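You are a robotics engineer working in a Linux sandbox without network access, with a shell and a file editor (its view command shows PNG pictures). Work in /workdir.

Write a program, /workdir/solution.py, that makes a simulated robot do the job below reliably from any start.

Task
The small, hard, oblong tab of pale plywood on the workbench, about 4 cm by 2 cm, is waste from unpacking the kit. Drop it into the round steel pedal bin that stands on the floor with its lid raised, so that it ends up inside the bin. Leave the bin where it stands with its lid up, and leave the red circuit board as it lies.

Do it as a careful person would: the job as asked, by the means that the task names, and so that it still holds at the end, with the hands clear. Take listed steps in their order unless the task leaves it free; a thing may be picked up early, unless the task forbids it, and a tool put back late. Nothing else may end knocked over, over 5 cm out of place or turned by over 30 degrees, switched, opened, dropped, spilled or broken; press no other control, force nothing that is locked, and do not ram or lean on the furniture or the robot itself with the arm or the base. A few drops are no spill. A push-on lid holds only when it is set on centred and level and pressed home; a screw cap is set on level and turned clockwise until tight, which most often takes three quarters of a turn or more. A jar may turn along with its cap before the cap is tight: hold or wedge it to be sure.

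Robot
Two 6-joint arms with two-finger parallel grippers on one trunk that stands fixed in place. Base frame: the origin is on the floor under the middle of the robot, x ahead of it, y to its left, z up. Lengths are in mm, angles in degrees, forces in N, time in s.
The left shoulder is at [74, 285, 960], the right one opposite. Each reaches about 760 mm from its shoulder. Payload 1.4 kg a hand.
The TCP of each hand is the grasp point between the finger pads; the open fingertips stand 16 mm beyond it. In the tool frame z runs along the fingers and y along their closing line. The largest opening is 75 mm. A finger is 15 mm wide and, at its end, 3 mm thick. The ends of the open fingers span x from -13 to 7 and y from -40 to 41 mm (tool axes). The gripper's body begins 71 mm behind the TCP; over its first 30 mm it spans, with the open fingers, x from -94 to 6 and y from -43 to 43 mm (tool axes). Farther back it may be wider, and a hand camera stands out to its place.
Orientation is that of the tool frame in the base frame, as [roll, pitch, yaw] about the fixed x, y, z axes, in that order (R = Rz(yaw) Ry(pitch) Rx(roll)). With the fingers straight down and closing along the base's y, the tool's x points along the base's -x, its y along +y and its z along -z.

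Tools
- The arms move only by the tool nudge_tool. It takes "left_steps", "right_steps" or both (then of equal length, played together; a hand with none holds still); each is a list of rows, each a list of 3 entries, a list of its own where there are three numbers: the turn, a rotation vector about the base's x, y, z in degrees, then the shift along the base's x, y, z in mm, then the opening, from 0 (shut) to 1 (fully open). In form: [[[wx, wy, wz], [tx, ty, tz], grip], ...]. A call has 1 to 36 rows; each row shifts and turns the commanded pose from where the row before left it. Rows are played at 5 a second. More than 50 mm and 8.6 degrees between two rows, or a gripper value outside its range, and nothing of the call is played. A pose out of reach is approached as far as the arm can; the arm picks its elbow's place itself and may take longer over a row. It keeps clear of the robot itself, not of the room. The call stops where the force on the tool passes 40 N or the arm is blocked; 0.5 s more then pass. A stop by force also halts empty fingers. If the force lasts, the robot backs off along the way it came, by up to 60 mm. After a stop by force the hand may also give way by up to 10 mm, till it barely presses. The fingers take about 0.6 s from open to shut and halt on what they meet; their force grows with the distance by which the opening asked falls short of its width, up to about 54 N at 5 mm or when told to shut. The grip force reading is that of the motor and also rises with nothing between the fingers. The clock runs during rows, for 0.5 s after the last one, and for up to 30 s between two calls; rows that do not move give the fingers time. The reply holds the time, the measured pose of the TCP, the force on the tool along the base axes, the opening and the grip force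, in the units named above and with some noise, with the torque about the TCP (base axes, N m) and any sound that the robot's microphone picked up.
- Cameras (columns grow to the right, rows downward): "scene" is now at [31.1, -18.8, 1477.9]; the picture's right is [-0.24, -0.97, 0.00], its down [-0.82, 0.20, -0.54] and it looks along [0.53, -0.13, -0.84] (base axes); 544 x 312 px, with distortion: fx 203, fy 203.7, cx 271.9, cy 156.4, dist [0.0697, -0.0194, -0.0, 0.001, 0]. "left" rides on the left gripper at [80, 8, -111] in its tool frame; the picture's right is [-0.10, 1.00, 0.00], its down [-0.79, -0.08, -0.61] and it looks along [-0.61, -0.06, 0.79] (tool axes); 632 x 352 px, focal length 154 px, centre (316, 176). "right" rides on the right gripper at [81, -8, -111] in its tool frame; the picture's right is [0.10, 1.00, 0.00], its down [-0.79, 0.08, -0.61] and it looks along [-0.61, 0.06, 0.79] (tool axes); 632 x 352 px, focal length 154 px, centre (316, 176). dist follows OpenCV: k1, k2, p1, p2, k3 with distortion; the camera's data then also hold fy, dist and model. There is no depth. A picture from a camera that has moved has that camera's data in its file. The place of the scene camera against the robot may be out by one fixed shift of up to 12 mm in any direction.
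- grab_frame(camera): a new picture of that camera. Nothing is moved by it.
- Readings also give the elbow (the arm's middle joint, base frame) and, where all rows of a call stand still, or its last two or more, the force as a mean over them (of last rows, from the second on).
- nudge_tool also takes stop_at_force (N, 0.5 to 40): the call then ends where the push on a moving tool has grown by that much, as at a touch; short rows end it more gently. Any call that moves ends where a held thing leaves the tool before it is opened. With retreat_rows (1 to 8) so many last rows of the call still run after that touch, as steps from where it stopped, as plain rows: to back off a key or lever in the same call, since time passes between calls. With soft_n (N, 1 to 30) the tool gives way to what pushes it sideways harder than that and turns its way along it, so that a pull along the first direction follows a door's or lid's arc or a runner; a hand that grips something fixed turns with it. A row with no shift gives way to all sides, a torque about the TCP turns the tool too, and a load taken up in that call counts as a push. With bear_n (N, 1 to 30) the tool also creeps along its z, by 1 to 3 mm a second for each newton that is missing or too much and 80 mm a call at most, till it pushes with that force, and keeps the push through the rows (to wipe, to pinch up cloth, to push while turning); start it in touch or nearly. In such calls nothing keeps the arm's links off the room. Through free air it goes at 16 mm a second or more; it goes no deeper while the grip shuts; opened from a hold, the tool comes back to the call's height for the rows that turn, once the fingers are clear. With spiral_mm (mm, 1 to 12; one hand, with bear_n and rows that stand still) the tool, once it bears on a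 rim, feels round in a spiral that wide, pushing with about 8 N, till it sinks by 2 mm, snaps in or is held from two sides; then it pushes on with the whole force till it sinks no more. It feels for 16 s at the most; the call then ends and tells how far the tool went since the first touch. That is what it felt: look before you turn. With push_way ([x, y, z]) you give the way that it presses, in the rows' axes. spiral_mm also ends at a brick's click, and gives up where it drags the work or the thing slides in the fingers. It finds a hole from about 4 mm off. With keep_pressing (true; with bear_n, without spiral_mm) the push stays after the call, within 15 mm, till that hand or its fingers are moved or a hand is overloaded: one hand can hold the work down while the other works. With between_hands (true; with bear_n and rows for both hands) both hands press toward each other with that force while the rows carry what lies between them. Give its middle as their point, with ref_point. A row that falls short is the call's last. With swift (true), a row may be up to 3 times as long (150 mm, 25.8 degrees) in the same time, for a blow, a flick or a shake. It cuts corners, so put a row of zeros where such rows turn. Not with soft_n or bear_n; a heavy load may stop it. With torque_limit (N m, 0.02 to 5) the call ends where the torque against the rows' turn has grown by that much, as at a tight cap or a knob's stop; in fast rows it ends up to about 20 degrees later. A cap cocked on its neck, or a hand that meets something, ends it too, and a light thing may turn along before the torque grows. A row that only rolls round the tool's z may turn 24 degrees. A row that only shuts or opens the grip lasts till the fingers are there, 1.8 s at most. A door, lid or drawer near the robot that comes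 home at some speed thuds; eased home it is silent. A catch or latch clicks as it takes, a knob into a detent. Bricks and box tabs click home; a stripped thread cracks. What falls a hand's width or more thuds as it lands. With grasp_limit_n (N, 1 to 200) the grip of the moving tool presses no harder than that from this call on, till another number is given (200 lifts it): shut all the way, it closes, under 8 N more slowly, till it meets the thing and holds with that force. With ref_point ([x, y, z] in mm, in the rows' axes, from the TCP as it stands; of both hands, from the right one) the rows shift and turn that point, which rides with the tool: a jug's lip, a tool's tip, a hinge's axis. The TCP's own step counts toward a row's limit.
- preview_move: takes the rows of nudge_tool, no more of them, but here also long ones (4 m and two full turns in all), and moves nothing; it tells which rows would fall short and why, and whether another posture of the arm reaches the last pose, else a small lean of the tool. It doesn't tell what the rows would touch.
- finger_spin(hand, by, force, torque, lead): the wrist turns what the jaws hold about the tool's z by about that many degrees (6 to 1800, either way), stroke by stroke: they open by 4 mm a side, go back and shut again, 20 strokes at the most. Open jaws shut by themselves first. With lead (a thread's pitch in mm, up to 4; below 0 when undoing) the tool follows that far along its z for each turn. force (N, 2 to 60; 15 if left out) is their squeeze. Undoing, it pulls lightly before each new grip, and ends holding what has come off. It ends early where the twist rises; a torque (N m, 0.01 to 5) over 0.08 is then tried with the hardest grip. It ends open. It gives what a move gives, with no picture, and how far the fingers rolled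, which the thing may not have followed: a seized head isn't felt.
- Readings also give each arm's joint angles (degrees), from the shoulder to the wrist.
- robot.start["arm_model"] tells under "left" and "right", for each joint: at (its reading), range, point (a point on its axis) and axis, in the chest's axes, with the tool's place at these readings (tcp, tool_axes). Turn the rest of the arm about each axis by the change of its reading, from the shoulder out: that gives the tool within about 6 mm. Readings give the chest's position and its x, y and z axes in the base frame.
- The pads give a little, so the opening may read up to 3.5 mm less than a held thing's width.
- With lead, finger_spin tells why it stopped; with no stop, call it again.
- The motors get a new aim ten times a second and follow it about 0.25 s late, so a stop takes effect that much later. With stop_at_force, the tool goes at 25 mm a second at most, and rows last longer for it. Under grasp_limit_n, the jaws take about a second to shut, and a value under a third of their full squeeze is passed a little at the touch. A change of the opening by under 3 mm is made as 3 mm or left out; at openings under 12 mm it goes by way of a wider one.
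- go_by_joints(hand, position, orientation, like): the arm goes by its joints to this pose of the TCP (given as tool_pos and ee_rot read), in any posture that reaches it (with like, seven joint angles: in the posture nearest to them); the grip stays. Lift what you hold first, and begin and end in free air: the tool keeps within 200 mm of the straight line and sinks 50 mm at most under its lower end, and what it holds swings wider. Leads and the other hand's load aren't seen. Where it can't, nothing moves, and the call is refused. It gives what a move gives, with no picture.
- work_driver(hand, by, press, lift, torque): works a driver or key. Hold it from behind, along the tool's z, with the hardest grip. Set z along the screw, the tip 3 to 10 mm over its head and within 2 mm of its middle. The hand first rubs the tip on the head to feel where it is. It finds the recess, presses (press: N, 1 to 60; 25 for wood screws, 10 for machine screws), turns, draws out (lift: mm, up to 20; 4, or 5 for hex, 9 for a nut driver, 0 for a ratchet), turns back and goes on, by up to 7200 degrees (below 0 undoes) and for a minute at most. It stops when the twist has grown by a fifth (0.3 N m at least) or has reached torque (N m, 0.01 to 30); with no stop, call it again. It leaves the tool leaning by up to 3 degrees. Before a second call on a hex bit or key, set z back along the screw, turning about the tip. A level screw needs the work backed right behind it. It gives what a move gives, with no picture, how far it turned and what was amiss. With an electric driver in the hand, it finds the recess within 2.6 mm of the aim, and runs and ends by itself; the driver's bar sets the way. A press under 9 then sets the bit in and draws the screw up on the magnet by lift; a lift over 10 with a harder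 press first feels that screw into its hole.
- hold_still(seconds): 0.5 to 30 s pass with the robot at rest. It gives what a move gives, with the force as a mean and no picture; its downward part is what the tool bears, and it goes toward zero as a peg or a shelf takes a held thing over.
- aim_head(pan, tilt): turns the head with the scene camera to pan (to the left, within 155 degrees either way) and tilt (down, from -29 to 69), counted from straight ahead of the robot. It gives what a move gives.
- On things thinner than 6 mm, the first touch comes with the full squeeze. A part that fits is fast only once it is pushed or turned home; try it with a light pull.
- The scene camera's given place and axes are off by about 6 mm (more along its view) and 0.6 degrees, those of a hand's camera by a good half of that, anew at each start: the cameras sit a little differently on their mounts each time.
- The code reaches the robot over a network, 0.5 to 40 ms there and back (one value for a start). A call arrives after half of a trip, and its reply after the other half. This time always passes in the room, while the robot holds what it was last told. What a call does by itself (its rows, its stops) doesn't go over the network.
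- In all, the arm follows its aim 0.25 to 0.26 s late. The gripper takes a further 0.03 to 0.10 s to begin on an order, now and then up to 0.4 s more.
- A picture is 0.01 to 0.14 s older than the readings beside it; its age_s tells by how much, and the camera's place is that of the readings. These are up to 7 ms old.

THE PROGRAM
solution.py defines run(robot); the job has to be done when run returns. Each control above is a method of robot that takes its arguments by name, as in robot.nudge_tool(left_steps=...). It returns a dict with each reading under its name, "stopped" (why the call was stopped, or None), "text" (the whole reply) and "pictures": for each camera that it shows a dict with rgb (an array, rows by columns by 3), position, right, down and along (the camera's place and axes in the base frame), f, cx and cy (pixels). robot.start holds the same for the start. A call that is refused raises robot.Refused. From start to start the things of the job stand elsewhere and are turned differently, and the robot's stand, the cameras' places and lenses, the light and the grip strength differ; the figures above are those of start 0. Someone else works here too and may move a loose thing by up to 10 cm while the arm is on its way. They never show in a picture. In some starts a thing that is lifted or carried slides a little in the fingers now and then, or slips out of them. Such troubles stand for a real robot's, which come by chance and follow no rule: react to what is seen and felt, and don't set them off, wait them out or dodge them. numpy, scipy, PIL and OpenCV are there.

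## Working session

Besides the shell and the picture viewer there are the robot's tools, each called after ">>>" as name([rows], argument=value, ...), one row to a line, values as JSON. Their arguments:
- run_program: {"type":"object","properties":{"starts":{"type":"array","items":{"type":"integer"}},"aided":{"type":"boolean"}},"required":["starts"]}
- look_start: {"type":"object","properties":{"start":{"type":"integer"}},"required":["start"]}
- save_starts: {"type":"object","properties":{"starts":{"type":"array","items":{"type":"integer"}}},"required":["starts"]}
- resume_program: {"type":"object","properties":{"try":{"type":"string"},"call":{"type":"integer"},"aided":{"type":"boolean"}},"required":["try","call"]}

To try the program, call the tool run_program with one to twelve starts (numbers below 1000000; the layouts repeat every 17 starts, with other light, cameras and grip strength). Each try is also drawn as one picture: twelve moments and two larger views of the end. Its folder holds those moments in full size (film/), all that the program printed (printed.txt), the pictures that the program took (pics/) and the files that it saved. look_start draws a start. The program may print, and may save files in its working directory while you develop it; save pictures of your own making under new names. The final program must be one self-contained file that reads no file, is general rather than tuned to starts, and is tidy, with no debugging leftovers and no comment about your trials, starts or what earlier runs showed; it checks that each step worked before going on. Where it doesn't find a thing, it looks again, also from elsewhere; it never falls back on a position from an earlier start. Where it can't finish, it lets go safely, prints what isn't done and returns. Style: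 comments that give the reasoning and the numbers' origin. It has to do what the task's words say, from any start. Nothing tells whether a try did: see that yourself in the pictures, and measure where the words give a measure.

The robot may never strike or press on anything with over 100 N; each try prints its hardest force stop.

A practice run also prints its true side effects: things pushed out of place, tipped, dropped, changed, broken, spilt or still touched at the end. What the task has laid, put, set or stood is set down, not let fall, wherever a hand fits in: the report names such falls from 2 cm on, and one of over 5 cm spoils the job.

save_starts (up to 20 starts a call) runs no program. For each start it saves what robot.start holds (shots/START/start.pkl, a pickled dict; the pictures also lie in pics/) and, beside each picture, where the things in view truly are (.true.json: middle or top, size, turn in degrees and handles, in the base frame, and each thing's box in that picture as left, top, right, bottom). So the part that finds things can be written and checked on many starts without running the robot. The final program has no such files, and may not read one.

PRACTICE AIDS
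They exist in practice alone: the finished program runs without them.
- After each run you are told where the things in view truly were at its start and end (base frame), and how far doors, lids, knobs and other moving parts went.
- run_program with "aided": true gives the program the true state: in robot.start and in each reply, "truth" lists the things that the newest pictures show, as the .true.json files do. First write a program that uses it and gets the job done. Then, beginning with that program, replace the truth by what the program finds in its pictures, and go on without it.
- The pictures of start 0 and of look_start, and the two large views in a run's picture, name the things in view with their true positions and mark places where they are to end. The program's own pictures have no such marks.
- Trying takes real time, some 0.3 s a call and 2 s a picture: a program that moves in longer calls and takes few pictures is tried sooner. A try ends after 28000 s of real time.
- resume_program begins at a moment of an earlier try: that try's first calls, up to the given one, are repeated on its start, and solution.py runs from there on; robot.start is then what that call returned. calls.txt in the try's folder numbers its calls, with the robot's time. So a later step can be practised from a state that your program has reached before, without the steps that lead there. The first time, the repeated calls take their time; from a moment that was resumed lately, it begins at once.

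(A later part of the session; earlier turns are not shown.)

View /workdir/runs/029_start522/film.png

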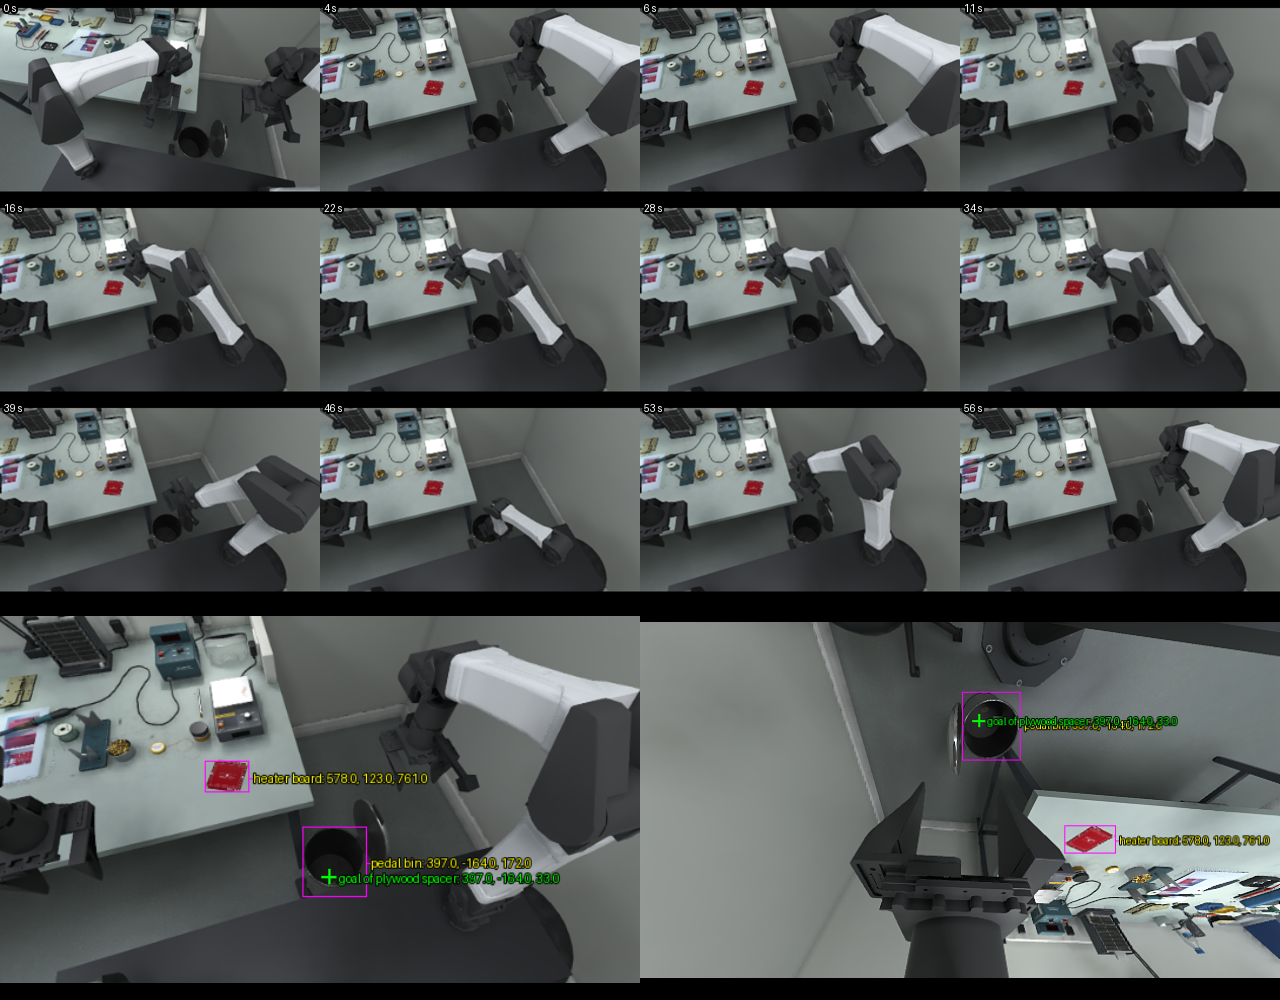

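```bash
cd /workdir && cmp solution.py runs/029_start543/solution.py && cmp solution.py runs/028_start510/solution.py && echo same; grep -n -E "^(import|from) |print\(" solution.py
```

```text
same
8:from dataclasses import dataclass
9:from itertools import product
11:import cv2
12:import numpy as np
13:from scipy import ndimage
14:from scipy.spatial.transform import Rotation
978:        print("Done: the tab lies in the bin.")
980:        print(f"The tab is not known to be in the bin: {reason}.")
984:        print(f"The hand is not drawn back: {reason}.")
```

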